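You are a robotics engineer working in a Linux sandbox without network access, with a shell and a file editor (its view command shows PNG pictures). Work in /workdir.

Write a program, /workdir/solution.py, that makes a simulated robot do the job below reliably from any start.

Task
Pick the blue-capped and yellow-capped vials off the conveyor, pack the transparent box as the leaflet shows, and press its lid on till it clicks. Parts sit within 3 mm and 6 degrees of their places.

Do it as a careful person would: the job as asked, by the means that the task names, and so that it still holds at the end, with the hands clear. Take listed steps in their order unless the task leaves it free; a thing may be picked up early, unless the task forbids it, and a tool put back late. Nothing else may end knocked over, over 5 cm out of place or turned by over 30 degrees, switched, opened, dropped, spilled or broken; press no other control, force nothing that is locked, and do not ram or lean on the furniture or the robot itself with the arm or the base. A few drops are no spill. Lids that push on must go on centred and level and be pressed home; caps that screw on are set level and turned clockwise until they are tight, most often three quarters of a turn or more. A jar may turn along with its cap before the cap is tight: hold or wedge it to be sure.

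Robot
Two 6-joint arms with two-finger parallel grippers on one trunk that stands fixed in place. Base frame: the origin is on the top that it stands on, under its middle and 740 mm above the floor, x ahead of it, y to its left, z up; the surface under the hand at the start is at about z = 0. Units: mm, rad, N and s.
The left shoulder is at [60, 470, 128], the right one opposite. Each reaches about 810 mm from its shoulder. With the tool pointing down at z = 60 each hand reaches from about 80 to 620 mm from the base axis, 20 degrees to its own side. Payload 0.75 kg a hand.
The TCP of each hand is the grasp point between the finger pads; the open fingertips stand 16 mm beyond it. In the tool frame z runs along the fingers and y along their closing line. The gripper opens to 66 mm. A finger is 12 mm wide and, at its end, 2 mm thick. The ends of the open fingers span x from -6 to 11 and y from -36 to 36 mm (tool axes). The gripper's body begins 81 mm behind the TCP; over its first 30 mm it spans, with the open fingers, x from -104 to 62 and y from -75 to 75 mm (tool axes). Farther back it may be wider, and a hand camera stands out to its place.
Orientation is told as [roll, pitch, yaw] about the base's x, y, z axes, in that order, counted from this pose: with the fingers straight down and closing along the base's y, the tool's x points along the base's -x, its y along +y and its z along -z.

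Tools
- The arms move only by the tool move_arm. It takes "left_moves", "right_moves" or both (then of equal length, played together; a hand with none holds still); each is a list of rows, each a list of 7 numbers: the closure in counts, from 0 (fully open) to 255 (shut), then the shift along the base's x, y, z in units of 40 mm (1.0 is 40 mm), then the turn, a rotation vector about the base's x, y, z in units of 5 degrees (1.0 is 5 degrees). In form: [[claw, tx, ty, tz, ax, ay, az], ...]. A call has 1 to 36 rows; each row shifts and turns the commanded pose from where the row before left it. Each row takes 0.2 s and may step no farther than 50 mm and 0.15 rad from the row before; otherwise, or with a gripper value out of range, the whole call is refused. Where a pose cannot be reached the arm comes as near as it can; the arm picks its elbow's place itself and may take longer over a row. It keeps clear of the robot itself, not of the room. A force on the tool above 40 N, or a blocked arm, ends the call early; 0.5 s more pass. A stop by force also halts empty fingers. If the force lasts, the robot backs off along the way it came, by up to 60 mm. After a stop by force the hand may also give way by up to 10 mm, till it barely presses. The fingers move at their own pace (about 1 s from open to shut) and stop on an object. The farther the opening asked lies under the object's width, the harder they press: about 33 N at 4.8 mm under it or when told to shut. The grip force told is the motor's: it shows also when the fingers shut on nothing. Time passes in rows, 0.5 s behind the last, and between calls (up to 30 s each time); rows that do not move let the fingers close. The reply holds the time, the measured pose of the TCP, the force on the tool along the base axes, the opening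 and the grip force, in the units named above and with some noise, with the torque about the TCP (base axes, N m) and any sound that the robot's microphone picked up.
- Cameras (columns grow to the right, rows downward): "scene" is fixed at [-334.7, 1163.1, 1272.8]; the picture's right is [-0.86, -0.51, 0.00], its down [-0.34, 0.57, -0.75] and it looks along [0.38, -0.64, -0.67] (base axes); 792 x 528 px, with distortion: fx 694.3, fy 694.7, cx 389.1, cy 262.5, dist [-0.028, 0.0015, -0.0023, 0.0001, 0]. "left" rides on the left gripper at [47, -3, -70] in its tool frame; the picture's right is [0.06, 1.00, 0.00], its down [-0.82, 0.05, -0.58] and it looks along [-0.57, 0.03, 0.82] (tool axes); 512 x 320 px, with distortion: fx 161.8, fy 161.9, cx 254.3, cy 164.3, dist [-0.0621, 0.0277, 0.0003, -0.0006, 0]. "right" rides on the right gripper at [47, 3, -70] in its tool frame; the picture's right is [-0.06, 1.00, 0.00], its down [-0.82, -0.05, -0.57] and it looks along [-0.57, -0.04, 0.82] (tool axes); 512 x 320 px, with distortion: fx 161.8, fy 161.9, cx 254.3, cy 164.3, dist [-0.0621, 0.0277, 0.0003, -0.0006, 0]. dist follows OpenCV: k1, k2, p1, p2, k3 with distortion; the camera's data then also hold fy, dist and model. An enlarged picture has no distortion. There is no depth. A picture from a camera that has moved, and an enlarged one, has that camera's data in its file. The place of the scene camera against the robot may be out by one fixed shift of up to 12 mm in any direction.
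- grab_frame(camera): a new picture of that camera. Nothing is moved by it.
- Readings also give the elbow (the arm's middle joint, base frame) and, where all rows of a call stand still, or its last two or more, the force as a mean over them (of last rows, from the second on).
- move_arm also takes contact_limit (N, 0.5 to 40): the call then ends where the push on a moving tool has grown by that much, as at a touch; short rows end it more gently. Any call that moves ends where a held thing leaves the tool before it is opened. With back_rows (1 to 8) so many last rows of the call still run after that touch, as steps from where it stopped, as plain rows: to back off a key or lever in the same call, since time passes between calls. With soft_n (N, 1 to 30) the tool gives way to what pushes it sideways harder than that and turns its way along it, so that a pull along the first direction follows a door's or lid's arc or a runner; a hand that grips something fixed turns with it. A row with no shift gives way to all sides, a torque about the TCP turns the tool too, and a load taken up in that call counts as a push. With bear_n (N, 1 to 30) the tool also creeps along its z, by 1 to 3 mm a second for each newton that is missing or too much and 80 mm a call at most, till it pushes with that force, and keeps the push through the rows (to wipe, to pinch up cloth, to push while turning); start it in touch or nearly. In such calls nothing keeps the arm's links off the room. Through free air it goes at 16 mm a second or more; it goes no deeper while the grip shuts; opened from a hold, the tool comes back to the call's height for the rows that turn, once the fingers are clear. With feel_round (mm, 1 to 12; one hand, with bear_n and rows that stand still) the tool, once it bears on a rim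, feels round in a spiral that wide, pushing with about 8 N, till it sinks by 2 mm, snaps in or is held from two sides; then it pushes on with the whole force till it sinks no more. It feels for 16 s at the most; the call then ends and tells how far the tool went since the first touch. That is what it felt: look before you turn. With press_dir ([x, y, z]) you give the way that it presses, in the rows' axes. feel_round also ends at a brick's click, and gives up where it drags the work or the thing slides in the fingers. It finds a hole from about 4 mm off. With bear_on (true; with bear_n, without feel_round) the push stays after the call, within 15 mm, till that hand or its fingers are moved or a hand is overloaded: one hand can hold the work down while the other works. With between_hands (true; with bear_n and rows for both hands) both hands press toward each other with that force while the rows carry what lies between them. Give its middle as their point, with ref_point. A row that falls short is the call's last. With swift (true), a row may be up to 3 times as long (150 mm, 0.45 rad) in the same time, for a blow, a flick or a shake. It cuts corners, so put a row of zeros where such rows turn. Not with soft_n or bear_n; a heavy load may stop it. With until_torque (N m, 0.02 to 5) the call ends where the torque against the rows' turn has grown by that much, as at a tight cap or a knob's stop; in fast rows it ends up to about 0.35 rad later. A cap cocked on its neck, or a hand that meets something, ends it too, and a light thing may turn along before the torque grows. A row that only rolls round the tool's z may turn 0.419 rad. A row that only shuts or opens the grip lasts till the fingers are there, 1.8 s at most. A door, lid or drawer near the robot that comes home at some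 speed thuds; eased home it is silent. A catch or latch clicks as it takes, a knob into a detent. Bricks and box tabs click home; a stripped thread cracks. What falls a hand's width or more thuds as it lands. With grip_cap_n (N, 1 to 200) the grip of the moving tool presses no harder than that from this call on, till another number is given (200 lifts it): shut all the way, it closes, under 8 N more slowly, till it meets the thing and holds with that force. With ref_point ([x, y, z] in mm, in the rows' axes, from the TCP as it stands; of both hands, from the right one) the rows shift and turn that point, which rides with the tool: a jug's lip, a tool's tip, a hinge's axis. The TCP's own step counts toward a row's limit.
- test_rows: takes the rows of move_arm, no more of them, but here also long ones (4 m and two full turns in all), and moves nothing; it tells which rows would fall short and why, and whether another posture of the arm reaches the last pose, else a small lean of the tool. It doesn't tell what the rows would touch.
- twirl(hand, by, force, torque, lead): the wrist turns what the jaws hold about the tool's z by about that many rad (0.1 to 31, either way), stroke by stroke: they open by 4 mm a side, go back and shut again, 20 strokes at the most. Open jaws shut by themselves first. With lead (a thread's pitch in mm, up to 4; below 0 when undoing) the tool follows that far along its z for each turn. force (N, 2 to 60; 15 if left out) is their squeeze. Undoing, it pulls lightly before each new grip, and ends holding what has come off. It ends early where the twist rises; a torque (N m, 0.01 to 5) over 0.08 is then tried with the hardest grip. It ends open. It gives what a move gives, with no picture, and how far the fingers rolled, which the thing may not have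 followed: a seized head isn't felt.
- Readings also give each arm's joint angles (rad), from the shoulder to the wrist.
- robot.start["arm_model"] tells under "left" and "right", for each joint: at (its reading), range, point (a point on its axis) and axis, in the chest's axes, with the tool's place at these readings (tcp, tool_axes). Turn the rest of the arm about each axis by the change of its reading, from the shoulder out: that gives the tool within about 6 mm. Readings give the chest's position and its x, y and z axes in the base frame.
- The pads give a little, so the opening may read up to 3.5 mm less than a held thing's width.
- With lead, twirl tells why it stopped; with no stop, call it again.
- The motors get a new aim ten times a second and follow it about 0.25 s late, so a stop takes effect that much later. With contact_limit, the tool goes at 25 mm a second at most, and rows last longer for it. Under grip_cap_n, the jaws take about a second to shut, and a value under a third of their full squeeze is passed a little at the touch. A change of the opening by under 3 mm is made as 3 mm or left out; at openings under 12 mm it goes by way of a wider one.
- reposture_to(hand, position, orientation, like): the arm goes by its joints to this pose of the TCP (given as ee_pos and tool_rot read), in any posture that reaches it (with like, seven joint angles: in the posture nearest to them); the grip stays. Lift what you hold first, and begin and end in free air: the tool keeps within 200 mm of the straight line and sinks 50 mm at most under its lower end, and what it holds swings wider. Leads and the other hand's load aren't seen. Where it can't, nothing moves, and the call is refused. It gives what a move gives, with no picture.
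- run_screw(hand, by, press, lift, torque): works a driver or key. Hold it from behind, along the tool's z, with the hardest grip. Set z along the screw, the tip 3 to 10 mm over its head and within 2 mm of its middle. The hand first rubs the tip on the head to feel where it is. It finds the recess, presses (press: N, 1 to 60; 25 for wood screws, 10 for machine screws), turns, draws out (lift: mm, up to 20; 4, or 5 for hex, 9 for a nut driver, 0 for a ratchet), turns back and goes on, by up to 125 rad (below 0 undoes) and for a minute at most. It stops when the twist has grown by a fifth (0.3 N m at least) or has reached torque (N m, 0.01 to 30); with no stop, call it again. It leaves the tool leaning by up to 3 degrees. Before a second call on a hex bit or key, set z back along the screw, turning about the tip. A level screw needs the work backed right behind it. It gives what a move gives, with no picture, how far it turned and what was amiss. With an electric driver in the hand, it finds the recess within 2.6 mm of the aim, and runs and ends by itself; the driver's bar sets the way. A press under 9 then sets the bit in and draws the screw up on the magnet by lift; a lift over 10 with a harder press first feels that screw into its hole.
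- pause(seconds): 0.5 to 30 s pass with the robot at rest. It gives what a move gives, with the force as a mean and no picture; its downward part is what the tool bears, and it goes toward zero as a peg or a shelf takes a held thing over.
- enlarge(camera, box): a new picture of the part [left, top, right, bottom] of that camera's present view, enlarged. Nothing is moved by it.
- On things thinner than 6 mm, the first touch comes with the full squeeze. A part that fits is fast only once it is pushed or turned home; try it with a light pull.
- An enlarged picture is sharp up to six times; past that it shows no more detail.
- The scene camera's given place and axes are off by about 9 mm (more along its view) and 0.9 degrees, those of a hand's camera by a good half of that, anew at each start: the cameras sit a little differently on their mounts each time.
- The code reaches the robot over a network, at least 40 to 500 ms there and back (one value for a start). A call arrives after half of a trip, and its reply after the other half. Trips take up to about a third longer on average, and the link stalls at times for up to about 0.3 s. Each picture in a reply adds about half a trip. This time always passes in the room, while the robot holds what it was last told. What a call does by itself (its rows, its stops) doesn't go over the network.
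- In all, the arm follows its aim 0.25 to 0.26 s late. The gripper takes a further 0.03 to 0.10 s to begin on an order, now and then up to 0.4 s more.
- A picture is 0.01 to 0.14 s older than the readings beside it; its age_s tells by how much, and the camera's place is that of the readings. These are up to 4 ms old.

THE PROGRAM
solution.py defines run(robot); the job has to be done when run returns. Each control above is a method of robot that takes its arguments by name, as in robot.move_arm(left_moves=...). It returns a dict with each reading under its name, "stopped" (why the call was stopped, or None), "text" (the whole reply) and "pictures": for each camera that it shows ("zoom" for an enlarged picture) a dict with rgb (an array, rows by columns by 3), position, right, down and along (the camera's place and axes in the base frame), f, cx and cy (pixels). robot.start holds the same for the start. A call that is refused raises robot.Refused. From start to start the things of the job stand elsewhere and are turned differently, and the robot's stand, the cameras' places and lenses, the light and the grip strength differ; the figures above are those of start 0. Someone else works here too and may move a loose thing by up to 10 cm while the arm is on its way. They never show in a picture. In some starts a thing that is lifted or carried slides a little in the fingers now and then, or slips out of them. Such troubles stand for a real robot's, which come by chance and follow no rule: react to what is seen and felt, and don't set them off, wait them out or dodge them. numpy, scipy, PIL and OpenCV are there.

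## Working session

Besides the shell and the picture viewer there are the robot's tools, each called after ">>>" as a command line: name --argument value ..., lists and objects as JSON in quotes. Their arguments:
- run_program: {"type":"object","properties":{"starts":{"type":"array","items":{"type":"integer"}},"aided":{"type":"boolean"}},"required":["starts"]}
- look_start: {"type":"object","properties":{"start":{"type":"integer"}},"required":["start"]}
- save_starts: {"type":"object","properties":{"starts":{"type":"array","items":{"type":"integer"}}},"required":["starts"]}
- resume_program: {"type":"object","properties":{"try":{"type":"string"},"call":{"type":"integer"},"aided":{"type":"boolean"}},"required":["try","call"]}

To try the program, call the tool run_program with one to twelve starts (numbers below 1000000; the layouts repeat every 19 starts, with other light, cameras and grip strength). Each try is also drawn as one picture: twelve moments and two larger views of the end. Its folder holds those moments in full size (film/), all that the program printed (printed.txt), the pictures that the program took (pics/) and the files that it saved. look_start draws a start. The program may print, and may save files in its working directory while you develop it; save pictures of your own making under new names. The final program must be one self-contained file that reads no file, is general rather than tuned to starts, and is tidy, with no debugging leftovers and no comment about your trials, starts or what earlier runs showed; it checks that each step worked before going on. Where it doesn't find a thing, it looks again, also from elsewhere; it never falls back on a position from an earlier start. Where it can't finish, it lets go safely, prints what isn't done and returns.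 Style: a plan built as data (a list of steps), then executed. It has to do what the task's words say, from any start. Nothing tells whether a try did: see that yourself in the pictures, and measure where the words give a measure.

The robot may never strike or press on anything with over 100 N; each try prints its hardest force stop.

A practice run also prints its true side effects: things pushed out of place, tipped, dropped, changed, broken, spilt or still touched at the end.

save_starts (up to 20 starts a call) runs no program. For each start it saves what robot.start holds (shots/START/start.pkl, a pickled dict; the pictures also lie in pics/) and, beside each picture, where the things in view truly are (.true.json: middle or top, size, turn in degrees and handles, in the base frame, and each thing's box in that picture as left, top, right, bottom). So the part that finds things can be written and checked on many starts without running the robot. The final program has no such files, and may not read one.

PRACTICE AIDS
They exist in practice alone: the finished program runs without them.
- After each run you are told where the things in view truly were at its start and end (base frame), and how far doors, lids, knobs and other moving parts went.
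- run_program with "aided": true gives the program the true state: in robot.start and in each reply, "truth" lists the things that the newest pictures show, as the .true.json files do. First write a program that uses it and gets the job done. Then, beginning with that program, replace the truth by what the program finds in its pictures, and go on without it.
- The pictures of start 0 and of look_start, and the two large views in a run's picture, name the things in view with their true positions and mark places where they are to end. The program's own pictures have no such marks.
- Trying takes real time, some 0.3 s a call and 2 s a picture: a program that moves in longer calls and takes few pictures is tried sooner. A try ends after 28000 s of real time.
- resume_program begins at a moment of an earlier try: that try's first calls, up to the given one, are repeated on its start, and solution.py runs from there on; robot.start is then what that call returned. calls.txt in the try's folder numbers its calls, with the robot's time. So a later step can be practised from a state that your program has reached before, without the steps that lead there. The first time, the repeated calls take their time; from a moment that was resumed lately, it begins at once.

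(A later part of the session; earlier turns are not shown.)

```bash
cd /workdir && cat src/30_vision.py src/40_parts.py
```

```text
# ---------------------------------------------------------------- vision

CLEAR_VIEW = np.array([-np.sin(7 * DEG), 0, np.cos(7 * DEG)])    # tool axes: amid what the fingers leave free

# Points on a thing's edges: the edge's direction, the direction in which the picture's layer
# falls off, the layer (see View.layer) and, for thin bright lines rather than steps, their width.
Edges = namedtuple('Edges', 'points along falling layer width')
Fit = namedtuple('Fit', 'pose covariance share count')
Post = namedtuple('Post', 'pose radius height')


class View:
    """A picture and the camera that took it."""

    def __init__(self, picture, arm=None):
        self.rgb = np.asarray(picture['rgb'], np.float32)
        self.focal = np.array([picture['f'], picture.get('fy', picture['f'])])
        self.centre = np.array([picture['cx'], picture['cy']])
        self.dist = picture.get('dist', np.zeros(5))
        self.told, self.arm, self.layers = camera_pose(picture), arm, {}
        if arm:
            self.angles = arm.solve(arm.forward, shifted(self.told, arm.drift) @ inv(arm.mount), arm.angles)
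            self.opening = arm.width

    @property
    def pose(self):
        return self.arm.tool_at(self.angles) @ self.arm.lens() if self.arm else self.told

    def pixels(self, points):
        """Pixels of points given in the camera's frame."""
        depth = np.maximum(points[..., 2], 1e-3)
        x, y = np.clip(points[..., 0] / depth, -3, 3), np.clip(points[..., 1] / depth, -3, 3)
        k1, k2, p1, p2, k3 = self.dist
        r2 = x * x + y * y
        radial = 1 + r2 * (k1 + r2 * (k2 + r2 * k3))
        return self.centre + self.focal * np.stack([x * radial + 2 * p1 * x * y + p2 * (r2 + 2 * x * x),
                                                    y * radial + 2 * p2 * x * y + p1 * (r2 + 2 * y * y)], -1)

    def shows(self, points, margin=2.5):
        """Which of these points (camera frame) are in the picture and not behind the fingers."""
        pixels = self.pixels(points)
        shown = (points[..., 2] > 20) & np.all((pixels > 3) & (pixels < np.array(self.rgb.shape[1::-1]) - 4), -1)
        if self.arm and margin is not None:
            lens = self.arm.lens()
            rays = points @ lens[:3, :3].T
            for z in np.linspace(-45, TIP + margin, 12):
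                part = (z - lens[2, 3]) / np.maximum(rays[..., 2], 1e-3)
                x, y = lens[0, 3] + part * rays[..., 0], lens[1, 3] + part * rays[..., 1]
                shown &= ~((part < 1) & (x < finger_span(z)[1] + margin) & (np.abs(y) > self.opening / 2 - margin))
        return shown

    def layer(self, name):
        if name not in self.layers:
            self.layers[name] = self.make_layer(name)
        return self.layers[name]

    def make_layer(self, name):
        red, green, blue = cv2.split(cv2.GaussianBlur(self.rgb, (0, 0), 0.6))
        grey = (red + green + blue) / 3
        if name == 'grey':
            return grey
        if name == 'bluer':
            return blue - red
        if name == 'redder':
            return red - blue
        if name in ('lines', 'blue lines'):
            source = grey if name == 'lines' else blue - red
            return np.minimum(cv2.morphologyEx(source, cv2.MORPH_TOPHAT, np.ones((5, 5), np.uint8)), 20) / 20
        tints = {'blue': np.minimum(green - red, blue - green) * 1.5,
                 'yellow': np.minimum(green, red) - blue - np.maximum(red - green, 0),
                 'orange': np.minimum(red - green, 1.5 * (green - blue)) * 1.5 - np.maximum(green - blue, 0) * 0.5,
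                 'red': red - green - 1.5 * np.abs(green - blue)}
        return np.clip(tints[name] / (grey + 30) * 2.5 - 0.25, 0, 1)

    def plan(self, name, middle, reach, height, cell):
        """A layer as it would lie on a level plane (rows along y), and where the picture shows it."""
        ticks = np.arange(-round(reach / cell), round(reach / cell) + 1) * cell
        x, y = np.meshgrid(middle[0] + ticks, middle[1] + ticks)
        points = carry(inv(self.pose), np.stack([x, y, np.full_like(x, height)], -1))
        pixels = self.pixels(points).astype(np.float32)
        return cv2.remap(self.layer(name), pixels, None, cv2.INTER_LINEAR), self.shows(points)


def edges(points, along, falling, layer, width=0.0):
    points = np.reshape(points, (-1, 3))
    return Edges(points, np.broadcast_to(along, points.shape), np.broadcast_to(falling, points.shape),
                 np.full(len(points), layer, 'U8'), np.full(len(points), width))


def joined(*groups):
    return Edges(*(np.concatenate(field) for field in zip(*groups)))


def arc(middle, radius, angles, layer, falling):
    """Part of a level circle; falling is +1 outward, -1 inward, or a direction."""
    out = spokes(angles)
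    return edges(middle + radius * out, np.cross(Z, out), out * falling if np.isscalar(falling) else falling, layer)


def rectangle(length, breadth, height, layer, width=0.0, count=36):
    """A level rectangle of these half sizes; the layer falls off outward."""
    run = np.linspace(-0.93, 0.93, count)[:, None]
    return joined(*(edges(out * far * side + along * run * half + Z * height, along, out * side, layer, width)
                    for out, far, along, half in ((X, length, Y, breadth), (Y, breadth, X, length)) for side in (-1, 1)))


def behind(posts, eye, points):
    """Which points are hidden from the eye by one of these cylinders."""
    hidden = np.zeros(len(points), bool)
    for pose, radius, height in posts:
        start, ends = carry(inv(pose), eye), carry(inv(pose), points)
        rays = ends - start
        fall = np.minimum(rays[:, 2], -1e-6)
        enter, leave = np.clip((height - start[2]) / fall, 0, 1), np.clip(-start[2] / fall, 0, 1)
        part = np.clip(-(rays[:, :2] @ start[:2]) / (norm(rays[:, :2]) ** 2 + 1e-9), enter, leave)
        hidden |= (leave > enter + 1e-4) & (norm(start[:2] + part[:, None] * rays[:, :2]) < radius)
    return hidden


def trace(view, pose, outline, reach):
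    """Looks across each edge, within reach pixels; gives the pixels found, their normals, and where it found any."""
    points = carry(pose, outline.points)
    pixels = view.pixels(points)
    along = view.pixels(carry(pose, outline.points + 0.1 * outline.along)) - pixels
    along /= norm(along)[:, None] + 1e-9
    across = along[:, ::-1] * [1, -1]
    across *= np.where(np.sum(across * (view.pixels(carry(pose, outline.points + 0.1 * outline.falling)) - pixels), 1)
                       < 0, -1, 1)[:, None]
    offsets = np.arange(-reach, reach + 0.01, 0.25)
    span = np.where(outline.width > 0, np.maximum(1.8, outline.width * view.focal[0] / points[:, 2]), 0.75)

    def profile(shift):
        values = np.zeros((len(points), len(offsets)))
        for name in set(outline.layer):
            rows = outline.layer == name
            spots = pixels[rows, None] + (offsets + shift[rows, None])[..., None] * across[rows, None]
            for slide in (-1, 0, 1):
                at = spots + slide * along[rows, None]
                values[rows] += map_coordinates(view.layer(name), [at[..., 1], at[..., 0]], order=1, mode='nearest') / 3
        return values

    inside, outside = profile(-span), profile(span)
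    strength = inside - outside
    if outline.width.any():
        middle = (profile(-span / 4) + profile(span / 4)) / 2
        strength = np.where(outline.width[:, None] > 0, middle - np.maximum(inside, outside), strength)
    best = np.argmax(strength * (1 - 0.3 * (offsets / reach) ** 2), 1)
    peak = strength[np.arange(len(best)), best]
    weights = np.clip(strength - 0.6 * peak[:, None], 0, None) * (np.abs(offsets - offsets[best, None]) < 2.1) + 1e-9
    found = (peak > np.where(outline.width > 0, 3, 6)) & (best > 0) & (best < len(offsets) - 1)
    return pixels + across * (weights @ offsets / weights.sum(1))[:, None], across, found


def reaches(view, pose, distance):
    """How many pixels to search, round by round, for a thing that may be this far from a pose."""
    pixels = distance * view.focal[0] / norm(view.pose[:3, 3] - pose[:3, 3])
    return [max(3, pixels), max(3, 0.55 * pixels), 3, 2, 2]


def fit(view, outline, guess, doubt, searches, pivot=None, posts=(), margin=2.5):
    """Fits a thing's edges to the picture.  outline(eye) gives the edges seen from a point in the
    thing's frame; doubt is the guess's spread as a twist about pivot (the camera if left out)."""
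    camera = view.pose
    pivot = np.eye(4) if pivot is None else inv(camera) @ pivot
    local, change = inv(pivot) @ inv(camera) @ guess, np.zeros(6)
    doubt = np.repeat(doubt, 6 // len(doubt)) * np.repeat([1, DEG], 3)
    for reach in searches:
        pose = pivot @ twist(change) @ local
        seen = outline(inv(pose)[:3, 3])
        points = carry(pose, seen.points)
        shown = view.shows(points, margin) & ~behind(posts, camera[:3, 3], carry(camera, points))
        if shown.sum() < 12:
            return Fit(guess, np.diag(doubt ** 2), 0.0, 0)
        seen = Edges(*(field[shown] for field in seen))
        pixels, across, found = trace(view, pose, seen, reach)
        slack = max(0.35, reach / 7)
        for _ in range(4):
            trials = np.array([pivot @ twist(change + step) @ local for step in np.vstack([np.zeros(6), np.diag(doubt * 1e-3)])])
            misses = np.sum((view.pixels(carry(trials, seen.points)) - pixels) * across, -1)
            rates = (misses[1:] - misses[0]).T * 1e3
            weights = found / (1 + (misses[0] / slack) ** 2) / (3 * slack) ** 2
            information = rates.T @ (rates * weights[:, None]) + np.eye(6)
            change -= doubt * np.linalg.solve(information, rates.T @ (weights * misses[0]) + change / doubt)
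    good = found & (np.abs(misses[0]) < 0.8)
    return Fit(camera @ pivot @ twist(change) @ local, np.linalg.inv(information) * np.outer(doubt, doubt),
               good.mean(), int(good.sum()))


def match(layers, middle, cell, yaws, scales=(1.0,), count=3):
    """Slides a pattern over plans; layers are (plan, points, weight).  Gives the best (score, x, y, yaw, scale)."""
    best, which = np.full(layers[0][0].shape, -np.inf), np.zeros(layers[0][0].shape, int)
    options = [(yaw, scale) for yaw in yaws for scale in scales]
    for index, (yaw, scale) in enumerate(options):
        score = 0
        for plan, points, weight in layers:
            cells = np.round(points @ turn(Z * yaw).T * scale / cell).astype(int)[:, :2]
            half = np.abs(cells).max()
            kernel = np.zeros((2 * half + 1,) * 2, np.float32)
            np.add.at(kernel, (cells[:, 1] + half, cells[:, 0] + half), weight / len(cells))
            score = score + cv2.filter2D(np.float32(plan), -1, kernel, borderType=cv2.BORDER_CONSTANT)
        which[score > best], best = index, np.maximum(best, score)
    rows, columns = np.nonzero(best >= cv2.dilate(np.float32(best), np.ones((int(24 / cell) | 1,) * 2, np.uint8)) - 1e-7)
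    half = len(best) // 2
    return [(best[row, column], middle[0] + (column - half) * cell, middle[1] + (row - half) * cell, *options[which[row, column]])
            for row, column in sorted(zip(rows, columns), key=lambda at: -best[at])[:count]]


def patch(length, breadth, step):
    x, y = np.meshgrid(np.arange(-length, length + 0.01, step), np.arange(-breadth, breadth + 0.01, step))
    return np.stack([x.ravel(), y.ravel(), np.zeros(x.size)], -1)


def ring(inner, outer, step):
    points = patch(np.ceil(outer / step) * step, np.ceil(outer / step) * step, step)
    return points[(norm(points) >= inner) & (norm(points) <= outer)]



# ---------------------------------------------------------------- the parts: their shapes and how they are found

Block = namedtuple('Block', 'pose length breadth radius top')      # an upright prism with rounded corners
ROUND = np.linspace(0, 2 * np.pi, 24, endpoint=False)
BELT = 50.0                                                        # height of the conveyor


def level(pose):
    return flat(*pose[:3, 3], heading(pose))


def pick_out(outline, keep):
    return Edges(*(field[keep] for field in outline))


class Part:
    """A sort of thing.  Its frame lies amid its foot; lengths and breadths are half sizes."""
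    yaws = ROUND                # the tool's yaws, from the part's length, at which it can be gripped
    turns = (0.0, np.pi)        # the turns that leave it the same
    doubt = (8, 8, 3, 1, 1, 3)  # how well spot() places it, in mm and degrees
    least = 60                  # so many points of its outline must be found
    lean, zoom = 0.0, 1.0       # the best lean of the tool, and the best enlargement of pictures, at close quarters
    margin = 14.0               # how much wider than the part the fingers open to take it

    def locate(self, view, middle, reach, floor=0.0, posts=()):
        """Good fits of such parts round a point, best first."""
        fits = [fit(view, self.outline, guess, self.doubt, reaches(view, guess, 6), guess, posts)
                for guess in self.spot(view, middle, reach, floor)]
        return sorted((found for found in fits if self.trusts(found)), key=lambda found: -found.count)

    def trusts(self, found):
        return found.share > 0.7 and found.count >= self.least

    def turned_like(self, pose, other):
        """Of the poses that look the same as this one, the nearest to the other."""
        return min((pose @ flat(0, 0, 0, turned) for turned in self.turns), key=lambda pose: abs(wrap(heading(pose) - heading(other))))


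class Insert(Part):
    name, length, breadth, slab, height = 'insert', 111.45, 66.4, 19.0, 38.0
    width, tips, sink = 30.0, (22.0,), 58.0     # what is gripped, how low the fingertips go, how deep it is seated
    holes = np.array([[along, across, 0.0] for across in (0, -41, 41) for along in (-86, -45, 45, 86)])
    hull = rectangle(length, breadth, 0, '', count=12).points

    def outline(self, eye):
        top = joined(*(arc(hole + Z * self.slab, 12.87, ROUND, 'grey', -1) for hole in self.holes),
                     rectangle(self.length, self.breadth, self.slab, 'grey'))
        hidden = behind([Post(np.eye(4), self.width / 2 + 1, self.height + 1)], eye, top.points)
        return joined(pick_out(top, ~hidden), arc(Z * self.height, 10.6, ROUND, 'grey', -1))

    def blocks(self, pose):
        return [Block(level(pose), self.length, self.breadth, 0, pose[2, 3] + self.slab),
                Block(level(pose), 0, 0, self.width / 2, pose[2, 3] + self.height)]

    def spot(self, view, middle, reach, floor, yaws=np.arange(0, 180, 6) * DEG):
        """Likely poses: a bright slab with dark holes."""
        plan, shown = view.plan('grey', middle, reach + 130, floor + self.slab, 4.0)
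        plan = np.log(np.clip(plan, 60, 255)) * shown
        plan -= cv2.GaussianBlur(plan, (0, 0), 4) / (cv2.GaussianBlur(np.float32(shown), (0, 0), 4) + 1e-3)
        plan = np.clip(plan, -0.15, 0.15) / 0.15 * shown
        slab = patch(108, 64, 4)
        nearest = norm(slab[:, None] - self.holes).min(1)
        layers = [(plan, slab[nearest < 10], -1.0), (plan, slab[(nearest > 15) & (nearest < 24)], 1.0)]
        eye = view.pose[:3, 3]
        return [frame(eye + (np.array([x, y, floor + self.slab]) - eye) / scale - Z * self.slab, turn(Z * yaw))
                for score, x, y, yaw, scale in match(layers, middle, 4.0, yaws, (0.92, 1.0, 1.08)) if score > 0.35]

    def locate(self, view, middle, reach, floor=0.0, posts=()):
        """As for any part, but it also works with a camera that is not yet calibrated."""
        fits = [fit(view, self.outline, guess, (15, 5), reaches(view, guess, 10), guess, posts)
                for guess in self.spot(view, middle, reach, floor)]
        return sorted((found for found in fits if found.share > 0.85 and found.count > 120 and tilt(found.pose) < 12 * DEG),
                      key=lambda found: -found.count)


class Box(Part):
    name, length, breadth, floor, height = 'box', 116.0, 71.0, 4.0, 62.0
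    rim, foot = (114.5, 69.5, 62.0), (112.8, 67.9, 4.4)            # the bright lines along its edges

    def outline(self, eye):
        foot = rectangle(*self.foot, 'grey', 2.5)
        return joined(rectangle(*self.rim, 'grey', 3.0), pick_out(foot, np.sum((eye - foot.points) * foot.falling, 1) < -10))

    def blocks(self, pose):
        return [Block(level(pose) @ frame(out * side * (far - 1.5)), *size, 0, self.height) for side in (-1, 1)
                for out, far, size in ((X, self.length, (1.5, self.breadth)), (Y, self.breadth, (self.length, 1.5)))]

    def spot(self, view, middle, reach, floor):
        """Likely poses: two bright rectangles, one above the other, between four black corner blocks."""
        rim, foot = (np.multiply(*view.plan('lines', middle, reach + 150, size[2], 3.0)) for size in (self.rim, self.foot))
        grey, shown = view.plan('grey', middle, reach + 150, 8.0, 3.0)
        dark = np.clip(1 - grey / np.median(grey[shown]), -0.1, 0.4) / 0.4 * shown if shown.any() else 0 * grey
        corners = np.vstack([(points + place) * [i, j, 0] for i in (-1, 1) for j in (-1, 1)
                             for points, place in ((patch(3, 12, 3), (124, 62, 0)), (patch(9, 3, 3), (104, 79, 0)))])
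        sides = rectangle(124, 79, 0, '').points
        layers = [(rim, rectangle(*self.rim, '').points, 1.0), (foot, rectangle(*self.foot, '').points, 1.0),
                  (foot, patch(100, 55, 5), -1.0), (dark, corners, 0.7),
                  (dark, sides[(np.abs(sides[:, 0]) < 80) | (np.abs(sides[:, 1]) < 35)], -0.7)]
        return [flat(x, y, floor, yaw) for _, x, y, yaw, _ in match(layers, middle, 3.0, np.arange(0, 180, 2) * DEG)]


class Lid(Part):
    name, length, breadth, plate, height = 'lid', 116.0, 71.0, 11.0, 31.0
    width, tips, sink = 14.0, (14.0,), 8.0
    yaws = ROUND[[0, 12]]
    rim, handle = (114.3, 69.3, 7.8), (27.3, 6.55, 29.7)           # the blue line round it, and its blue bar
    hull = rectangle(length, breadth, 0, '', count=12).points

    def outline(self, eye):
        top, foot = (rectangle(*self.handle[:2], height, 'bluer', count=14) for height in (self.handle[2], self.plate))
        facing = np.sum((eye - top.points) * top.falling, 1) > 0
        return joined(rectangle(*self.rim, 'bluer', 2.5), pick_out(top, ~facing), pick_out(foot, facing))

    def blocks(self, pose):
        return [Block(level(pose), self.length, self.breadth, 0, pose[2, 3] + self.plate),
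                Block(level(pose), *self.handle[:2], 0, pose[2, 3] + self.height)]

    def spot(self, view, middle, reach, floor):
        """Likely poses: a blue bar in the middle of a blue rectangle."""
        bar = np.multiply(*view.plan('blue', middle, reach + 140, floor + self.height - 3, 3.0))
        rim = np.multiply(*view.plan('blue lines', middle, reach + 140, floor + self.rim[2], 3.0))
        layers = [(bar, patch(21, 3, 3), 1.0), (bar, ring(45, 60, 3), -2.0),
                  (rim, rectangle(*self.rim, '').points, 1.5), (rim, ring(40, 60, 3), -1.5)]
        return [flat(x, y, floor, yaw) for score, x, y, yaw, _ in match(layers, middle, 3.0, np.arange(0, 180, 2) * DEG)
                if score > 0.6]


class Round(Part):
    """A small cylinder with a coloured top."""
    turns = ROUND
    doubt = (4, 4, 2, 0.7, 0.7, 0.01)
    least = 30
    lean, zoom = 12 * DEG, 2.0

    def __init__(self, name, colour):
        self.name, self.colour = name, colour
        self.layer = 'bluer' if colour == 'blue' else 'redder'
        self.hull = self.width / 2 * spokes(ROUND[::3])

    def trusts(self, found):
        return found.share > 0.5 and found.count >= self.least

    def sides(self, eye):
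        """The angles round the axis that face the eye, those that do not, and the two between them."""
        towards = np.arctan2(eye[1], eye[0])
        half = np.arccos(min(1.0, self.width / 2 / (norm(eye[:2]) + 1e-9)))
        angles = np.linspace(-np.pi, np.pi, 72, endpoint=False)
        return (towards + angles[np.abs(angles) < half - 0.1], towards + angles[np.abs(angles) >= half],
                [towards - half, towards + half] if half > 0 else [])

    def blocks(self, pose):
        return [Block(level(pose), 0, 0, self.width / 2, pose[2, 3] + self.height)]

    def spot(self, view, middle, reach, floor):
        """Likely places: discs of its colour at the height of its top."""
        plan = np.multiply(*view.plan(self.colour, middle, reach + 25, floor + self.height - 1, 2.0))
        layers = [(plan, ring(0, self.width / 2 - 2.5, 2), 1.0), (plan, ring(16, 20, 2), -0.7)]
        return [flat(x, y, floor) for score, x, y, _, _ in match(layers, middle, 2.0, [0.0], count=12)
                if score > 0.4 and np.abs(np.subtract((x, y), middle[:2])).max() <= reach]


class Vial(Round):
    height, width, tips, sink = 48.0, 24.0, (29.0, 32.0, 35.0), 16.0
    shape = (47.6, 11.05, 43.4, 11.15, 28.0, 22.0, 12.15)

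    def outline(self, eye):
        near, far, _ = self.sides(eye)
        p = self.shape
        band = joined(arc(Z * p[4], p[6], near, self.layer, Z), arc(Z * p[5], p[6], near, self.layer, -Z))
        hidden = behind([Post(frame(Z * 39), p[3] + 1.5, 9)], eye, band.points)
        return joined(arc(Z * p[0], p[1], far, self.layer, 1), arc(Z * p[2], p[3], near, self.layer, 1), pick_out(band, ~hidden))


class Canister(Round):
    height, width, tips, sink = 32.0, 19.4, (21.5, 24.0), 19.0
    margin = 9.0
    shape = (31.3, 9.4, 0.6, 9.5)

    def outline(self, eye):
        near, far, between = self.sides(eye)
        p = self.shape
        flanks = [edges(self.width / 2 * out + np.linspace(3, 29, 14)[:, None] * Z, Z, out, self.layer) for out in spokes(between)]
        return joined(arc(Z * p[0], p[1], far, self.layer, 1), arc(Z * p[2], p[3], near, self.layer, 1), *flanks)


INSERT, BOX, LID, DESICCANT = Insert(), Box(), Lid(), Canister('desiccant', 'orange')
YELLOW, BLUE, RED = VIALS = [Vial(f'{colour}-capped vial', colour) for colour in ('yellow', 'blue', 'red')]


@dataclass(eq=False)
class Thing:
    kind: Part
    pose: np.ndarray

    @property
    def place(self):
        return self.pose[:3, 3]
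```

```bash
cd /workdir && cat src/50_bench.py
```

```text
# ---------------------------------------------------------------- the bench: what is where, and the calibration

Sighting = namedtuple('Sighting', 'arm angles levers mark seen weight')
SIGHT_NOISE = np.diag(np.repeat([0.15, 0.06 * DEG], 3) ** 2)
LONGEST_REACH = 592.0                                              # shoulder to wrist
SPARE = 14.0                                                       # of it, kept in hand when planning
CLEAR = 15.0                                                       # room that is kept on the way
# The station's fixed parts, from the middle of the box.  The conveyor's frame, rails, brackets and motor
# (x, y, half sizes, top); the front, slope and half breadth of the leaflet's stand; the back wall.
CONVEYOR = 155.0
FIXTURES = [(CONVEYOR, 0, 35, 472, BELT), (CONVEYOR, 0, 28, 472, 64),
            *((CONVEYOR, y, 38, 9, 66) for y in (-420, -140, 140, 420)), (CONVEYOR + 100, 452, 65, 22, 55)]
STAND_FRONT, STAND_SLOPE, STAND_BREADTH, WALL = 280.0, 0.5, 238.0, 445.0
NEAREST_STATION = flat(175, 0, 0)                                  # to keep clear of till the box has been seen
# The gripper's rail, camera, bracket and wrist: tool x, half sizes, the spacing of points, and their tool z.
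BODY = [(0, 22.5, 75, 15, [-70]), (0, 30, 75, 30, [-96]), (51, 11, 11, 22, [-68, -90]),
        (-80, 25, 25, 25, [-94, -132]), (0, 33, 33, 33, [-140, -220])]


def hand_points(opening):
    """Points on the surface of the gripper, in the tool frame."""
    z = np.array([16, 10, 4, -2, -9, -17, -26, -36, -48, -62.0])
    low, high, thick = finger_span(z)
    fingers = [np.stack([x, side * (opening / 2 + y), z], -1)
               for x in (low, (low + high) / 2, high) for y in (0 * z, thick) for side in (-1, 1)]
    return np.vstack([*fingers, *(patch(length, breadth, step) + [x, 0, z] for x, length, breadth, step, heights in BODY for z in heights)])


def clearance(points, blocks):
    """The distance from each point to the nearest block, where that is small."""
    least = np.full(points.shape[:-1], 60.0)
    for pose, length, breadth, radius, top in blocks:
        close = points[..., 2] < top + 60
        near = points[close]
        beyond = np.abs((near[:, :2] - pose[:2, 3]) @ pose[:2, :2]) - (length, breadth)
        side = norm(np.maximum(beyond, 0)) + np.minimum(beyond.max(-1), 0) - radius
        over = near[:, 2] - top
        least[close] = np.minimum(least[close], np.where((side > 0) & (over > 0), np.hypot(side, over), np.maximum(side, over)))
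    return least


def strain(arm, poses, spare=0.0):
    """For each tool pose, how awkward it is for the arm; infinite where it is out of reach, or within spare of that."""
    wrist = carry(poses, WRIST[None])[..., 0, :] - arm.shoulder
    bearing = np.arctan2(wrist[..., 1], wrist[..., 0])
    stretch = np.minimum(norm(wrist), 600)
    slope = np.arctan2(wrist[..., 2], norm(wrist[..., :2])) - np.arccos(stretch / 606)
    forearm = spokes(bearing) * np.cos(slope)[..., None] + Z * np.sin(slope)[..., None]
    x, y, z = np.einsum('...i,...ij->j...', forearm, poses[..., :3, :3])
    bend = np.arccos(np.clip(z, -1, 1))
    twisted = np.maximum(np.abs(np.arctan2(y, -x)), np.abs(wrap(np.arctan2(-poses[..., 0, 1], poses[..., 1, 1]) - bearing)))
    slack = spare / 3 * DEG
    reached = ((stretch < LONGEST_REACH - spare) & (norm(wrist[..., :2]) > 120 + spare) & (twisted < 166 * DEG - slack)
               & (bend > 10 * DEG + slack) & (bend < 121 * DEG - slack) & (np.abs(bearing) < 125 * DEG))
    return np.where(reached, (twisted / (90 * DEG)) ** 2 + (np.maximum(stretch - LONGEST_REACH + 60, 0) / 25) ** 2, np.inf)


class Calibration:
    """Sightings of marks, which are things of known shape that lie level, and the arms' errors that explain them."""

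    def __init__(self, arms):
        self.arms, self.sightings = arms, []

    def learn(self, view, mark, found):
        """Adds a fit of a mark; returns by how much, at worst, this arm's sightings then disagree."""
        found = fit(view, mark.kind.outline, mark.kind.turned_like(found.pose, mark.pose), (20, 6), [2])
        weight = np.linalg.cholesky(np.linalg.inv(found.covariance + SIGHT_NOISE)).T
        self.sightings.append(Sighting(view.arm, view.angles, view.arm.levers(view.angles), mark,
                                       inv(view.pose) @ found.pose, weight))
        self.adjust()
        return max(norm(s.mark.place - (s.arm.tool_at(s.angles) @ s.arm.lens() @ s.seen)[:3, 3])
                   for s in self.sightings if s.mark is mark and s.arm is view.arm)

    def forget(self, arm):
        self.sightings = [sighting for sighting in self.sightings if sighting.arm is not arm]
        arm.errors, arm.calibrated = np.zeros(len(SPREAD)), False

    def adjust(self):
        marks = list(dict.fromkeys(sighting.mark for sighting in self.sightings))
        count, groups = len(SPREAD), []
        for index, arm in enumerate(self.arms):
            own = [(s.angles, s.levers, marks.index(s.mark), inv(s.seen), s.weight) for s in self.sightings if s.arm is arm]
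            if own:
                groups.append((arm, slice(index * count, (index + 1) * count), *map(np.array, zip(*own))))

        def places(unknowns):
            return np.array([flat(x, y, mark.pose[2, 3], yaw / 100)
                             for mark, (x, y, yaw) in zip(marks, unknowns[2 * count:].reshape(-1, 3))])

        def misses(unknowns):
            result, poses = [unknowns[:2 * count] / 2], places(unknowns)
            for arm, part, angles, levers, which, unseen, weight in groups:
                errors = unknowns[part] * SPREAD
                miss = untwist(inv(arm.tool_at(angles, errors, levers) @ arm.lens(errors)) @ poses[which] @ unseen)
                result.append(np.einsum('nij,nj->ni', weight, miss).ravel() / 2)
            return np.concatenate(result)

        start = np.concatenate([arm.errors / SPREAD for arm in self.arms]
                               + [[*mark.place[:2], heading(mark.pose) * 100] for mark in marks])
        best = start + least_squares(lambda change: misses(start + change), 0 * start, method='lm', max_nfev=8 * len(start)).x
        for arm, part, *_ in groups:
            arm.errors = best[part] * SPREAD
        for mark, pose in zip(marks, places(best)):
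            mark.pose = pose


class Bench:
    """Both arms, all that has been seen, and the ways between it."""

    def __init__(self, robot):
        self.robot = robot
        self.arms = Arm(robot, 'left'), Arm(robot, 'right')
        self.calibration = Calibration(self.arms)
        self.things = []
        self.box = None
        self.parked = set()

    def nearest(self, point, arms=None):
        return min(arms or self.arms, key=lambda arm: norm(arm.shoulder - point))

    def look(self, arm, at=None, zoom=1.0):
        """A picture from the arm's camera, enlarged round a point if one is given."""
        if at is None or zoom < 1.2:
            return View(self.robot.grab_frame(camera=arm.side)['pictures'][arm.side], arm)
        size = np.array(arm.wide.rgb.shape[1::-1])
        middle = arm.wide.pixels(carry(inv(arm.tool @ arm.lens()), at))
        corner = np.round(np.clip(middle - size / zoom / 2, 0, size - size / zoom))
        box = [int(value) for value in (*corner, *(corner + size / zoom))]
        return View(self.robot.enlarge(camera=arm.side, box=box)['pictures']['zoom'], arm)

    @property
    def station(self):
        """The frame of the box's fixture, with x towards the conveyor."""
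        return flat(*self.box.place, wrap(heading(self.box.pose) + 90 * DEG, np.pi)) if self.box else NEAREST_STATION

    def obstacles(self, but=None):
        blocks = [Block(np.eye(4), 2000, 2000, 0, 0), Block(np.eye(4), 0, 0, 55, 900)]
        for arm in self.arms:
            blocks += [Block(frame(arm.shoulder), 0, 0, 120, 22), Block(frame(arm.shoulder), 0, 0, 65, 190)]
        if self.box:
            blocks += [Block(self.station @ flat(x, y, 0), length, breadth, 0, top) for x, y, length, breadth, top in FIXTURES]
        return blocks + [block for thing in self.things if thing is not but for block in thing.kind.blocks(thing.pose)]

    def skyline(self):
        """The obstacles, and whatever may stand unseen on the table or the conveyor."""
        vials = BELT + Vial.height
        if not self.box:
            return self.obstacles() + [Block(np.eye(4), 2000, 2000, 0, vials + 15)]
        return self.obstacles() + [Block(np.eye(4), 2000, 2000, 0, Vial.height),
                                   Block(self.station @ flat(CONVEYOR, 0, 0), 26, 472, 0, vials)]

    def free(self, points, blocks):
        """The distance from each point to anything, where that is small."""
        x, y, z = np.moveaxis(carry(inv(self.station), points), -1, 0)
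        stand = STAND_FRONT + STAND_SLOPE * np.maximum(z - 50, 0) - x
        if self.box:
            stand = np.minimum(np.maximum(stand, np.abs(y) - STAND_BREADTH), WALL - x)
        return np.minimum(clearance(points, blocks), stand)

    def room(self, poses, points, blocks):
        """For each tool pose, the least distance from these points of the tool to anything."""
        return self.free(carry(poses, points), blocks).min(-1)

    @staticmethod
    def bulk(arm):
        """Points on the hand and on what it holds, in the tool frame."""
        points = hand_points(max(arm.width, FULL_OPENING * (1 - arm.claw / 255)))
        return points if arm.load is None else np.vstack([points, carry(arm.load.pose, arm.load.kind.hull)])

    def lifted(self, arm, pose, least=0.0):
        """The lowest pose straight above this one from which the hand is free to go."""
        poses = np.array([shifted(pose, Z * lift) for lift in least + np.arange(0, 200, 6)])
        room = self.room(poses, self.bulk(arm), self.skyline())
        return poses[np.argmax(np.minimum(room, CLEAR + 4))]

    def rise(self, arm):
        clear = self.lifted(arm, arm.tool)
        if clear[2, 3] > arm.tool[2, 3] + 1:
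            arm.move(shifted(clear, Z * 3), pace=14.0)

    def go(self, arm, goal, descent=0.0):
        """Takes the tool up, across and down to a pose, with the other arm out of the way."""
        for other in self.arms:
            if other is not arm and other not in self.parked:
                self.park(other)
        self.parked.discard(arm)
        self.travel(arm, goal, descent)

    def travel(self, arm, goal, descent=0.0):
        self.rise(arm)
        start, end, points, blocks = arm.tool, self.lifted(arm, goal, descent), self.bulk(arm), self.skyline()
        ways = [[shifted(start, Z * up), shifted(end, Z * down)] for up, down in ((0, 0), (30, 0), (0, 30), (50, 50))]
        for x, y in ((240, 200), (200, 330), (280, 120), (280, 330)):
            for z in (20, 70):
                spot = (x, arm.sign * y, max(start[2, 3], end[2, 3]) + z)
                ways += [[start, frame(spot, axes), end] for axes in (end[:3, :3], start[:3, :3], attitude(arm.bearing(spot), 10 * DEG))]
        best, most, pace = None, 5.0, 36.0 if arm.load is None else 28.0
        for way in ways:
            stops = [start] + [pose for pose in way if norm(gap(start, pose)) > 1e-3]
            poses = np.concatenate([[start]] + [arm.route(first, second, 20.0) for first, second in zip(stops, stops[1:])])
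            rooms = self.room(poses, points, blocks)
            if rooms.min() > most and arm.trail(stops[1:], pace) is not None:
                best, most = stops[1:], rooms.min()
                if most > min(CLEAR if arm.calibrated else 2 * CLEAR, rooms[0], rooms[-1]) - 3:
                    break
        if best is None:
            raise Trouble(f'the {arm.side} arm has no clear way')
        if best:
            arm.move(*best, pace=pace)
        if end[2, 3] > goal[2, 3] + 0.5 or (best and best[-1][2, 3] > goal[2, 3] + 0.5):
            arm.move(goal, pace=10.0)

    def park(self, arm):
        spot = arm.shoulder * [1, 1, 0] + [210, -arm.sign * 20, 270]
        self.travel(arm, frame(spot, attitude(arm.bearing(spot))))
        self.parked.add(arm)

    def outlooks(self, arm, point, distances, yaws, leans, rolls=(0,)):
        """The safe tool poses that have a point in clear view, and their strain; angles in degrees."""
        poses = []
        for yaw in yaws:
            for lean in leans:
                for roll in rolls:
                    axes = attitude(yaw * DEG, lean * DEG, roll * DEG)
                    poses += [frame(point - axes @ (arm.lens()[:3, 3] + distance * CLEAR_VIEW), axes) for distance in distances]
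        poses = np.array(poses)
        poses = poses[np.isfinite(strain(arm, poses, 2 * SPARE if arm.calibrated else 3 * SPARE))]
        poses = poses[self.room(poses, hand_points(FULL_OPENING), self.skyline()) > (CLEAR + 10 if arm.calibrated else 45)]
        return poses, strain(arm, poses)

    def face(self, arm, point, distance, yaw=None):
        """Takes the camera as straight above a point, and as near this distance and yaw, as it can get; False if it cannot."""
        for farther in (1, 1.25, 1.6):
            poses, cost = self.outlooks(arm, point, [distance * farther], range(-180, 180, 15), range(-10, 61, 10))
            if len(poses):
                cost = cost + (np.arccos(-poses[:, 2, 2]) / (25 * DEG)) ** 2
                if yaw is not None:
                    cost = cost + (wrap(np.arctan2(-poses[:, 0, 1], poses[:, 1, 1]) - yaw) / (20 * DEG)) ** 2
                arm.set_opening(FULL_OPENING)
                self.go(arm, poses[np.argmin(cost)])
                return True
        return False

    def survey(self, arm, point, distance, yaw=None, zoom=1.0):
        """A picture of a point that shows as much detail as one from this distance would."""
        if not self.face(arm, point, distance, yaw):
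            raise Trouble(f'the {arm.side} arm cannot look there')
        return self.look(arm, point, zoom * norm(carry(arm.tool, arm.lens()[:3, 3]) - point) / distance)

    def calibrate(self, arm, mark, count=9):
        """Looks at the insert from postures that differ as much as they can."""
        self.calibration.forget(arm)
        middle = mark.place + Z * INSERT.slab
        poses, _ = self.outlooks(arm, middle, (220, 280, 380), range(-180, 180, 30), (-15, 0, 15, 30, 40), (-20, 0, 20))
        wrists = carry(poses, WRIST[None])[:, 0] - arm.shoulder
        twisted = wrap(np.arctan2(-poses[:, 0, 1], poses[:, 1, 1]) - np.arctan2(wrists[:, 1], wrists[:, 0]))
        traits = np.c_[wrists / 120, poses[:, :2, 2] / 0.4, twisted / 0.8]
        chosen = [int(np.argmin(norm(traits - traits.mean(0))))]
        while len(chosen) < min(count, len(poses)):
            chosen.append(int(np.argmax(norm(traits[:, None] - traits[chosen]).min(1))))
        arm.set_opening(FULL_OPENING)
        seen = 0
        for index in [chosen[0]] + sorted(chosen[1:], key=lambda index: twisted[index]):
            self.go(arm, poses[index])
            view = self.look(arm, middle, norm(carry(arm.tool, arm.lens()[:3, 3]) - middle) / 220)
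            for found in INSERT.locate(view, mark.place, 40, mark.place[2])[:1]:
                if self.calibration.learn(view, mark, found) > 4:
                    raise Trouble('the insert has moved during the calibration')
                seen += 1
        if seen < 6:
            raise Trouble('too few good views of the insert')
        arm.calibrated = True
```

```bash
cd /workdir && cat src/60_hands.py src/70_job.py src/90_plan.py
```

```text
# ---------------------------------------------------------------- picking up and seating

LEANS = np.arange(0, 41, 5) * DEG
LIFT = 80.0                     # about so far a part is lifted from, and lowered to, its place


def posts_of(things):
    return [Post(thing.pose, thing.kind.width / 2 + 0.7, thing.kind.height + 0.5) for thing in things if isinstance(thing.kind, Round)]


class Hands:
    """Takes parts up and seats them, measuring as it goes."""

    def __init__(self, bench):
        self.bench = bench
        self.origin = None                      # the tool's pose where the load was taken up

    def cost(self, arm, poses, opening, but=None, spare=SPARE):
        """For each tool pose, how awkward and how cramped it is."""
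        cost = strain(arm, poses, spare) + strain(arm, shifted(poses, Z * LIFT), spare)
        reached = np.isfinite(cost)
        room = self.bench.room(poses[reached], hand_points(opening), self.bench.obstacles(but))
        cost[reached] += np.where(room > (0.3 if spare else -1), (np.maximum(6 - room, 0) / 2) ** 2, np.inf)
        return cost

    def choose_grasp(self, arm, thing, seat):
        """The cost of the best grasp that also serves at the seat, and that grasp in the thing's frame."""
        kind = thing.kind
        grasps = np.array([[[astride(tips, yaw, lean) for yaw in kind.yaws] for lean in LEANS] for tips in kind.tips])
        taking = self.cost(arm, thing.pose @ grasps, kind.width + kind.margin, thing)
        seating = self.cost(arm, seat @ grasps, kind.width + 5, thing)
        seating = np.min([np.roll(seating, round(turned / (2 * np.pi) * len(kind.yaws)), 2) for turned in kind.turns], 0)
        cost = taking + seating + ((LEANS[:, None] - kind.lean) / (15 * DEG)) ** 2 + np.arange(len(kind.tips))[:, None, None] * 0.7
        return cost.min(), grasps[np.unravel_index(np.argmin(cost), cost.shape)]

    def choose_arm(self, thing, seat):
        """The arm, and its grasp, that take a thing to its seat with the most ease."""
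        options = [(*self.choose_grasp(arm, thing, seat), arm) for arm in self.bench.arms if arm.calibrated]
        cost, grasp, arm = min(options, key=lambda option: option[0])
        if np.isinf(cost):
            raise Trouble(f'there is no way to grip the {thing.kind.name}')
        return arm, grasp

    def choose_turn(self, arm, seat, held):
        """The seat, turned so that the hand has the most ease with a thing that it holds like this."""
        seats = np.array([seat @ flat(0, 0, 0, turned) for turned in held.kind.turns])
        cost = self.cost(arm, seats @ inv(held.pose), held.kind.width + 5, spare=0.0)
        if np.isinf(cost.min()):
            raise Trouble(f'the {held.kind.name} cannot be seated as it is held')
        return seats[np.argmin(cost)]

    def measure(self, arm, thing):
        """A close look at a thing; gives its pose, or None if it is not about where it should be."""
        kind = thing.kind
        view = self.bench.look(arm, carry(thing.pose, Z * kind.height * 0.7), kind.zoom)
        posts = posts_of(other for other in self.bench.things if other is not thing)
        found = fit(view, kind.outline, thing.pose, kind.doubt, reaches(view, thing.pose, 7), thing.pose, posts)
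        if not kind.trusts(found):
            found = next(iter(kind.locate(view, thing.place, 12, thing.place[2], posts)), None)
        if found is None or norm(found.pose[:2, 3] - thing.place[:2]) > 15:
            return None
        return kind.turned_like(found.pose, thing.pose)

    def pick(self, arm, thing, grasp):
        bench, kind = self.bench, thing.kind
        above = Z * (kind.height - kind.tips[0] + 6)
        arm.set_opening(kind.width + kind.margin)
        bench.go(arm, shifted(thing.pose @ grasp, above + Z * 10), 20)
        pose = self.measure(arm, thing)
        if pose is None:
            raise Trouble(f'the {kind.name} is no longer where it was')
        thing.pose = level(pose)
        self.origin = thing.pose @ grasp
        arm.move(shifted(self.origin, above), self.origin, pace=8.0)
        if norm(gap(arm.tool, self.origin)[:3]) > 1.5:
            arm.nudge(self.origin, PINCH[:3, 3])
        if norm(gap(arm.tool, self.origin)[:3]) > 4:
            raise Trouble(f'the fingers do not get down round the {kind.name}')
        arm.grip(0)
        if not kind.width - 5 < arm.width < kind.width + 2:
            raise Trouble(f'the fingers have not closed on the {kind.name}')
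        bench.things.remove(thing)
        held = inv(arm.tool) @ thing.pose
        across = carry(held, Z * (inv(thing.pose) @ arm.tool @ PINCH)[2, 3])[1]
        arm.load = Thing(kind, shifted(held, -Y * across))
        bench.rise(arm)
        self.measure_load(self.look_at_load(arm))

    def look_at_load(self, arm):
        kind = arm.load.kind
        return self.bench.look(arm, carry(arm.tool @ arm.load.pose, Z * kind.height * 0.3), kind.zoom)

    @staticmethod
    def measure_load(view):
        """Finds how the load lies in the fingers, in which it may have slid, swung and spun."""
        arm, kind = view.arm, view.arm.load.kind
        if arm.width < kind.width - 8:
            raise Trouble(f'the {kind.name} has slipped out of the fingers')
        pinch, best = arm.tool @ PINCH, None
        spins = range(-16, 17, 8) if kind is INSERT else [0]
        slips = [(slide, swing, spin) for slide in (0, 7) for swing in range(-30, 31, 6) for spin in spins]
        for slide, swing, spin in sorted(slips, key=lambda slip: norm(np.array(slip))):
            guess = pinch @ twist([0, 0, slide, 0, swing * DEG, 0]) @ inv(PINCH) @ arm.load.pose @ flat(0, 0, 0, spin * DEG)
            found = fit(view, kind.outline, guess, (3, 1.5, 3, 1.5, 4, 4), reaches(view, guess, 4), pinch)
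            best = found if best is None or found.count > best.count else best
            if kind.trusts(best) and best.share > 0.85:
                break
        if not kind.trusts(best):
            raise Trouble(f'the {kind.name} cannot be made out in the fingers')
        arm.load.pose = inv(arm.tool) @ best.pose
        return best

    def inspect(self, arm, holder, spot):
        """Measures the load and, where the picture shows it, the holder; gives the load's seat, which is at spot in the holder."""
        view = self.look_at_load(arm)
        held = self.measure_load(view)
        pose = holder.pose
        if holder.kind is INSERT:
            posts = posts_of([Thing(arm.load.kind, held.pose), *self.bench.things])
            found = fit(view, INSERT.outline, pose, (2, 2, 1.5, 0.3, 0.3, 0.7), reaches(view, pose, 3), pose, posts)
            pose = found.pose if found.share > 0.6 and found.count > 20 else pose
        return pose @ spot

    def seat(self, arm, holder, spot):
        """Lowers the load to a pose given in the holder's frame; gives that pose as last seen."""
        bench, load, sink = self.bench, arm.load, arm.load.kind.sink

        def lower(height, touching=False):
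            arm.nudge(shifted(seat, Z * height) @ inv(load.pose), load.place, touching=touching)

        def offset():
            return gap(seat, arm.tool @ load.pose)

        for _ in range(5):
            seat = self.choose_turn(arm, holder.pose @ spot, load)
            spot = inv(holder.pose) @ seat
            bench.go(arm, shifted(seat, Z * (sink + 24)) @ inv(load.pose), 20)
            seat = self.inspect(arm, holder, spot)
            if norm(offset()[3:5]) > 5 * DEG:
                continue
            lower(sink + 11)
            seat = self.inspect(arm, holder, spot)
            for height in (6, 4.5, 3):
                lower(sink + height)
                if norm(offset()[:2]) < 0.35:
                    break
            lower(max(sink - 9, 1), True)
            seat = self.inspect(arm, holder, spot)
            if offset()[2] < sink - 3:
                break
        else:
            raise Trouble(f'the {load.kind.name} does not go in')
        for _ in range(3):
            if offset()[2] > 2:
                lower(0.5, True)
        return seat

    @staticmethod
    def press(arm, force):
        """Bears straight down; tells whether anything clicked."""
        arm.send(np.zeros((20, 6)), bear_n=force, press_dir=[0, 0, -1])
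        arm.lead = np.zeros(6)
        return 'click' in arm.text

    def release(self, arm):
        arm.grip(arm.load.kind.width + 5)
        arm.load = None
        self.bench.rise(arm)

    def put_back(self, arm):
        """Stands the load where it came from."""
        bench, load = self.bench, arm.load
        bench.go(arm, shifted(self.origin, Z * 40), 20)
        floor = (self.origin @ load.pose)[2, 3]
        arm.move(self.origin, pace=5.0, touching=True)
        self.release(arm)


# ---------------------------------------------------------------- the steps of the job

BOSS = len(INSERT.holes)                        # the desiccant's place is numbered after the holes
SPOTS = [frame(hole + Z * (INSERT.slab - Vial.sink)) for hole in INSERT.holes] + [frame(Z * (INSERT.height - DESICCANT.sink))]


class Job:
    def __init__(self, robot):
        self.bench = Bench(robot)
        self.hands = Hands(self.bench)
        self.insert = None
        self.packed = {}                        # by the number of its place
        self.last_seen = {INSERT: (200, 300), BOX: (235, 0), DESICCANT: (200, -100), LID: (200, -300)}

    def known(self, kind):
        return [thing for thing in self.bench.things if thing.kind is kind and thing not in self.packed.values()]

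    def note(self, kind, pose, floor):
        """Keeps a thing that has been seen, in place of what was believed to stand there."""
        thing = Thing(kind, flat(*pose[:2, 3], floor, heading(pose)))
        for other in self.known(kind):
            if kind not in VIALS or norm(other.place - thing.place) < 18:
                self.bench.things.remove(other)
        self.bench.things.append(thing)
        self.last_seen[kind] = thing.place[:2]
        return thing

    def find(self, kind, distance=300.0):
        """A thing that stands on the table; if it is not known, it is sought outward from where it was last seen."""
        bench = self.bench
        for thing in self.known(kind):
            return thing
        unseen = patch(300, 600, 40) + [300, 0, kind.height / 2]
        unseen = unseen[bench.free(unseen, bench.obstacles()) > 0]
        unseen = unseen[np.argsort(norm(unseen[:, :2] - self.last_seen[kind]))]
        while len(unseen):
            place, unseen = unseen[0], unseen[1:]
            arm = bench.nearest(place, [arm for arm in bench.arms if arm.calibrated])
            if not bench.face(arm, place, distance):
                continue
            view = bench.look(arm)
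            for found in kind.locate(view, place, 200):
                if bench.free(carry(found.pose, [Z * kind.height]), [])[0] > -8:
                    return self.note(kind, found.pose, 0.0)
            sight = unseen + np.array([0.1, 0.2, 0.3])[:, None, None] * (view.pose[:3, 3] - unseen)
            seen = view.shows(carry(inv(view.pose), unseen[:, None] + kind.hull)).mean(1) > 0.8
            unseen = unseen[~(seen & (norm(unseen - place) < 190) & (bench.free(sight, bench.obstacles()) > 0).all(0))]
        raise Trouble(f'the {kind.name} is nowhere to be seen')

    def find_insert(self):
        for arm in self.bench.arms[::-1]:
            self.bench.park(arm)
        insert = self.find(INSERT, 330.0)
        self.bench.calibrate(self.bench.nearest(insert.place), insert)

    def find_box(self):
        bench = self.bench
        arm, box = next(arm for arm in bench.arms if arm.calibrated), self.find(BOX, 400.0)
        middle = box.place + Z * BOX.height / 2
        for yaw in (0, -60, 60):
            view = bench.survey(arm, middle, 270, arm.bearing(middle) + yaw * DEG)
            for found in BOX.locate(view, box.place, 15)[:1]:
                bench.calibration.learn(view, box, found)
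                break
            else:
                raise Trouble('the box is not where it seemed to be')
        bench.box = box

    def transfer(self, thing, holder, spot):
        """Picks a thing up and lowers it to its spot in the holder; gives the arm, which still holds it, and the seat."""
        bench = self.bench
        arm, grasp = self.hands.choose_arm(thing, holder.pose @ spot)
        if holder.kind is BOX:                  # the load will hide the box, so it is measured first from that very posture
            seat = self.hands.choose_turn(arm, holder.pose @ spot, Thing(thing.kind, inv(grasp)))
            arm.set_opening(FULL_OPENING)
            bench.go(arm, shifted(seat @ grasp, Z * (thing.kind.sink + 12)), 20)
            view = bench.look(arm)
            found = fit(view, BOX.outline, holder.pose, (3, 1), [6, 3, 2, 2], holder.pose)
            if BOX.trusts(found):
                bench.calibration.learn(view, holder, found)
        self.hands.pick(arm, thing, grasp)
        return arm, self.hands.seat(arm, holder, spot)

    def pack_insert(self):
        bench = self.bench
        arm, seat = self.transfer(self.find(INSERT), bench.box, frame(Z * BOX.floor))
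        self.hands.release(arm)
        insert = self.note(INSERT, seat, BOX.floor)
        for yaw in (-45, 45):
            view = bench.survey(arm, insert.place + Z * INSERT.slab, 230, arm.bearing(insert.place) + yaw * DEG)
            found = next(iter(INSERT.locate(view, insert.place, 20, BOX.floor)), None)
            if found is None or norm(found.pose[:3, 3] - seat[:3, 3]) > 6 or tilt(found.pose) > 2.5 * DEG:
                raise Trouble('the insert does not lie on the floor of the box')
            bench.calibration.learn(view, insert, found)
        self.insert = insert

    def calibrate_other_arm(self):
        for arm in self.bench.arms:
            if not arm.calibrated:
                self.bench.calibrate(arm, self.insert)

    def survey_conveyor(self):
        bench = self.bench
        for y in (380, 130, -130, -380):
            place = carry(bench.station, (CONVEYOR, y, BELT + Vial.height))
            arm = bench.nearest(place)
            view = bench.survey(arm, place, 240, -arm.sign * 10 * DEG)
            for kind in VIALS:
                for found in kind.locate(view, place, 180, BELT):
                    if abs(carry(inv(bench.station), found.pose[:3, 3])[0] - CONVEYOR) < 20:
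                        self.note(kind, found.pose, BELT)

    def pair(self, vials, holes):
        """The vial and the hole to do next: the hardest pair of the matching that is easiest in all."""
        grasps = np.array([[astride(Vial.tips[0], yaw, lean) for yaw in ROUND] for lean in LEANS])
        costs = []
        for arm in self.bench.arms:
            taking, seating = (np.array([(strain(arm, pose @ grasps, SPARE) + strain(arm, shifted(pose @ grasps, Z * LIFT), SPARE)).min(1)
                                         for pose in poses])
                               for poses in ([vial.pose for vial in vials], [self.insert.pose @ SPOTS[hole] for hole in holes]))
            costs.append((taking[:, None] + seating + ((LEANS - Vial.lean) / (15 * DEG)) ** 2).min(2))
        costs = np.minimum(np.min(costs, 0), 100) ** 2
        vial, hole = max(zip(*linear_sum_assignment(costs)), key=lambda pair: costs[pair])
        return vials[vial], holes[hole]

    def pack(self, thing, number):
        arm, seat = self.transfer(thing, self.insert, SPOTS[number])
        self.hands.release(arm)
        packed = Thing(thing.kind, seat)
        pose = self.hands.measure(arm, packed)
        if pose is None or norm(pose[:3, 3] - packed.place) > 3:
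            print('unsure', None if pose is None else gap(seat, pose))
        self.packed[number] = Thing(thing.kind, self.insert.pose @ SPOTS[number])
        self.bench.things.append(self.packed[number])

    def pack_vial(self, kind, holes):
        holes = [hole for hole in holes if hole not in self.packed]
        if len(self.known(kind)) < len(holes):
            self.survey_conveyor()
        if not self.known(kind):
            raise Trouble(f'no {kind.name} is to be seen')
        self.pack(*self.pair(self.known(kind), holes))

    def pack_desiccant(self):
        self.pack(self.find(DESICCANT), BOSS)

    def close_lid(self):
        bench = self.bench
        arm, seat = self.transfer(self.find(LID), bench.box, frame(Z * (BOX.height - LID.sink)))
        for force in (10, 20, 30):
            clicked = self.hands.press(arm, force)
            print(force, clicked, gap(seat, arm.tool @ arm.load.pose), arm.force)
            self.hands.inspect(arm, bench.box, inv(bench.box.pose) @ seat)
        self.hands.release(arm)
        print(gap(seat, self.hands.measure(arm, Thing(LID, seat))))

    def stand_clear(self):
        for arm in self.bench.arms:
            arm.set_opening(FULL_OPENING)
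            if arm not in self.bench.parked:
                self.bench.park(arm)

    def recover(self):
        """Empties the hands, raises them, and forgets where the loose things were."""
        bench = self.bench
        for arm in bench.arms:
            if arm.load and arm.width < arm.load.kind.width - 8:
                self.last_seen[arm.load.kind] = arm.tool[:2, 3]
                arm.load = None
            if arm.load:
                self.hands.put_back(arm)
            elif arm not in bench.parked:
                arm.grip(max(arm.width + 6, 30))
                bench.rise(arm)
        bench.things = [thing for thing in (bench.box, self.insert, *self.packed.values()) if thing]


# ---------------------------------------------------------------- the plan

Step = namedtuple('Step', 'title action arguments', defaults=[()])
MIDDLE_ROW, OUTER_ROWS = range(4), range(4, 12)
PLAN = [
    Step('find the insert and calibrate the arm beside it', Job.find_insert),
    Step('find the box', Job.find_box),
    Step('put the insert into the box', Job.pack_insert),
    Step('calibrate the other arm', Job.calibrate_other_arm),
    *(Step(f'put yellow-capped vial {number + 1} into the middle row', Job.pack_vial, (YELLOW, MIDDLE_ROW)) for number in range(4)),
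    *(Step(f'put blue-capped vial {number + 1} into an outer row', Job.pack_vial, (BLUE, OUTER_ROWS)) for number in range(8)),
    Step('put the desiccant into the middle of the insert', Job.pack_desiccant),
    Step('press the lid on till it clicks', Job.close_lid),
    Step('take the hands clear', Job.stand_clear),
]
TRIES = 3


def run(robot):
    job = Job(robot)
    for index, step in enumerate(PLAN):
        for _ in range(TRIES):
            try:
                step.action(job, *step.arguments)
                break
            except Trouble as trouble:
                print(f'{step.title}: {trouble}')
                job.recover()
        else:
            print('Not done:', '; '.join(step.title for step in PLAN[index:]))
            return
```

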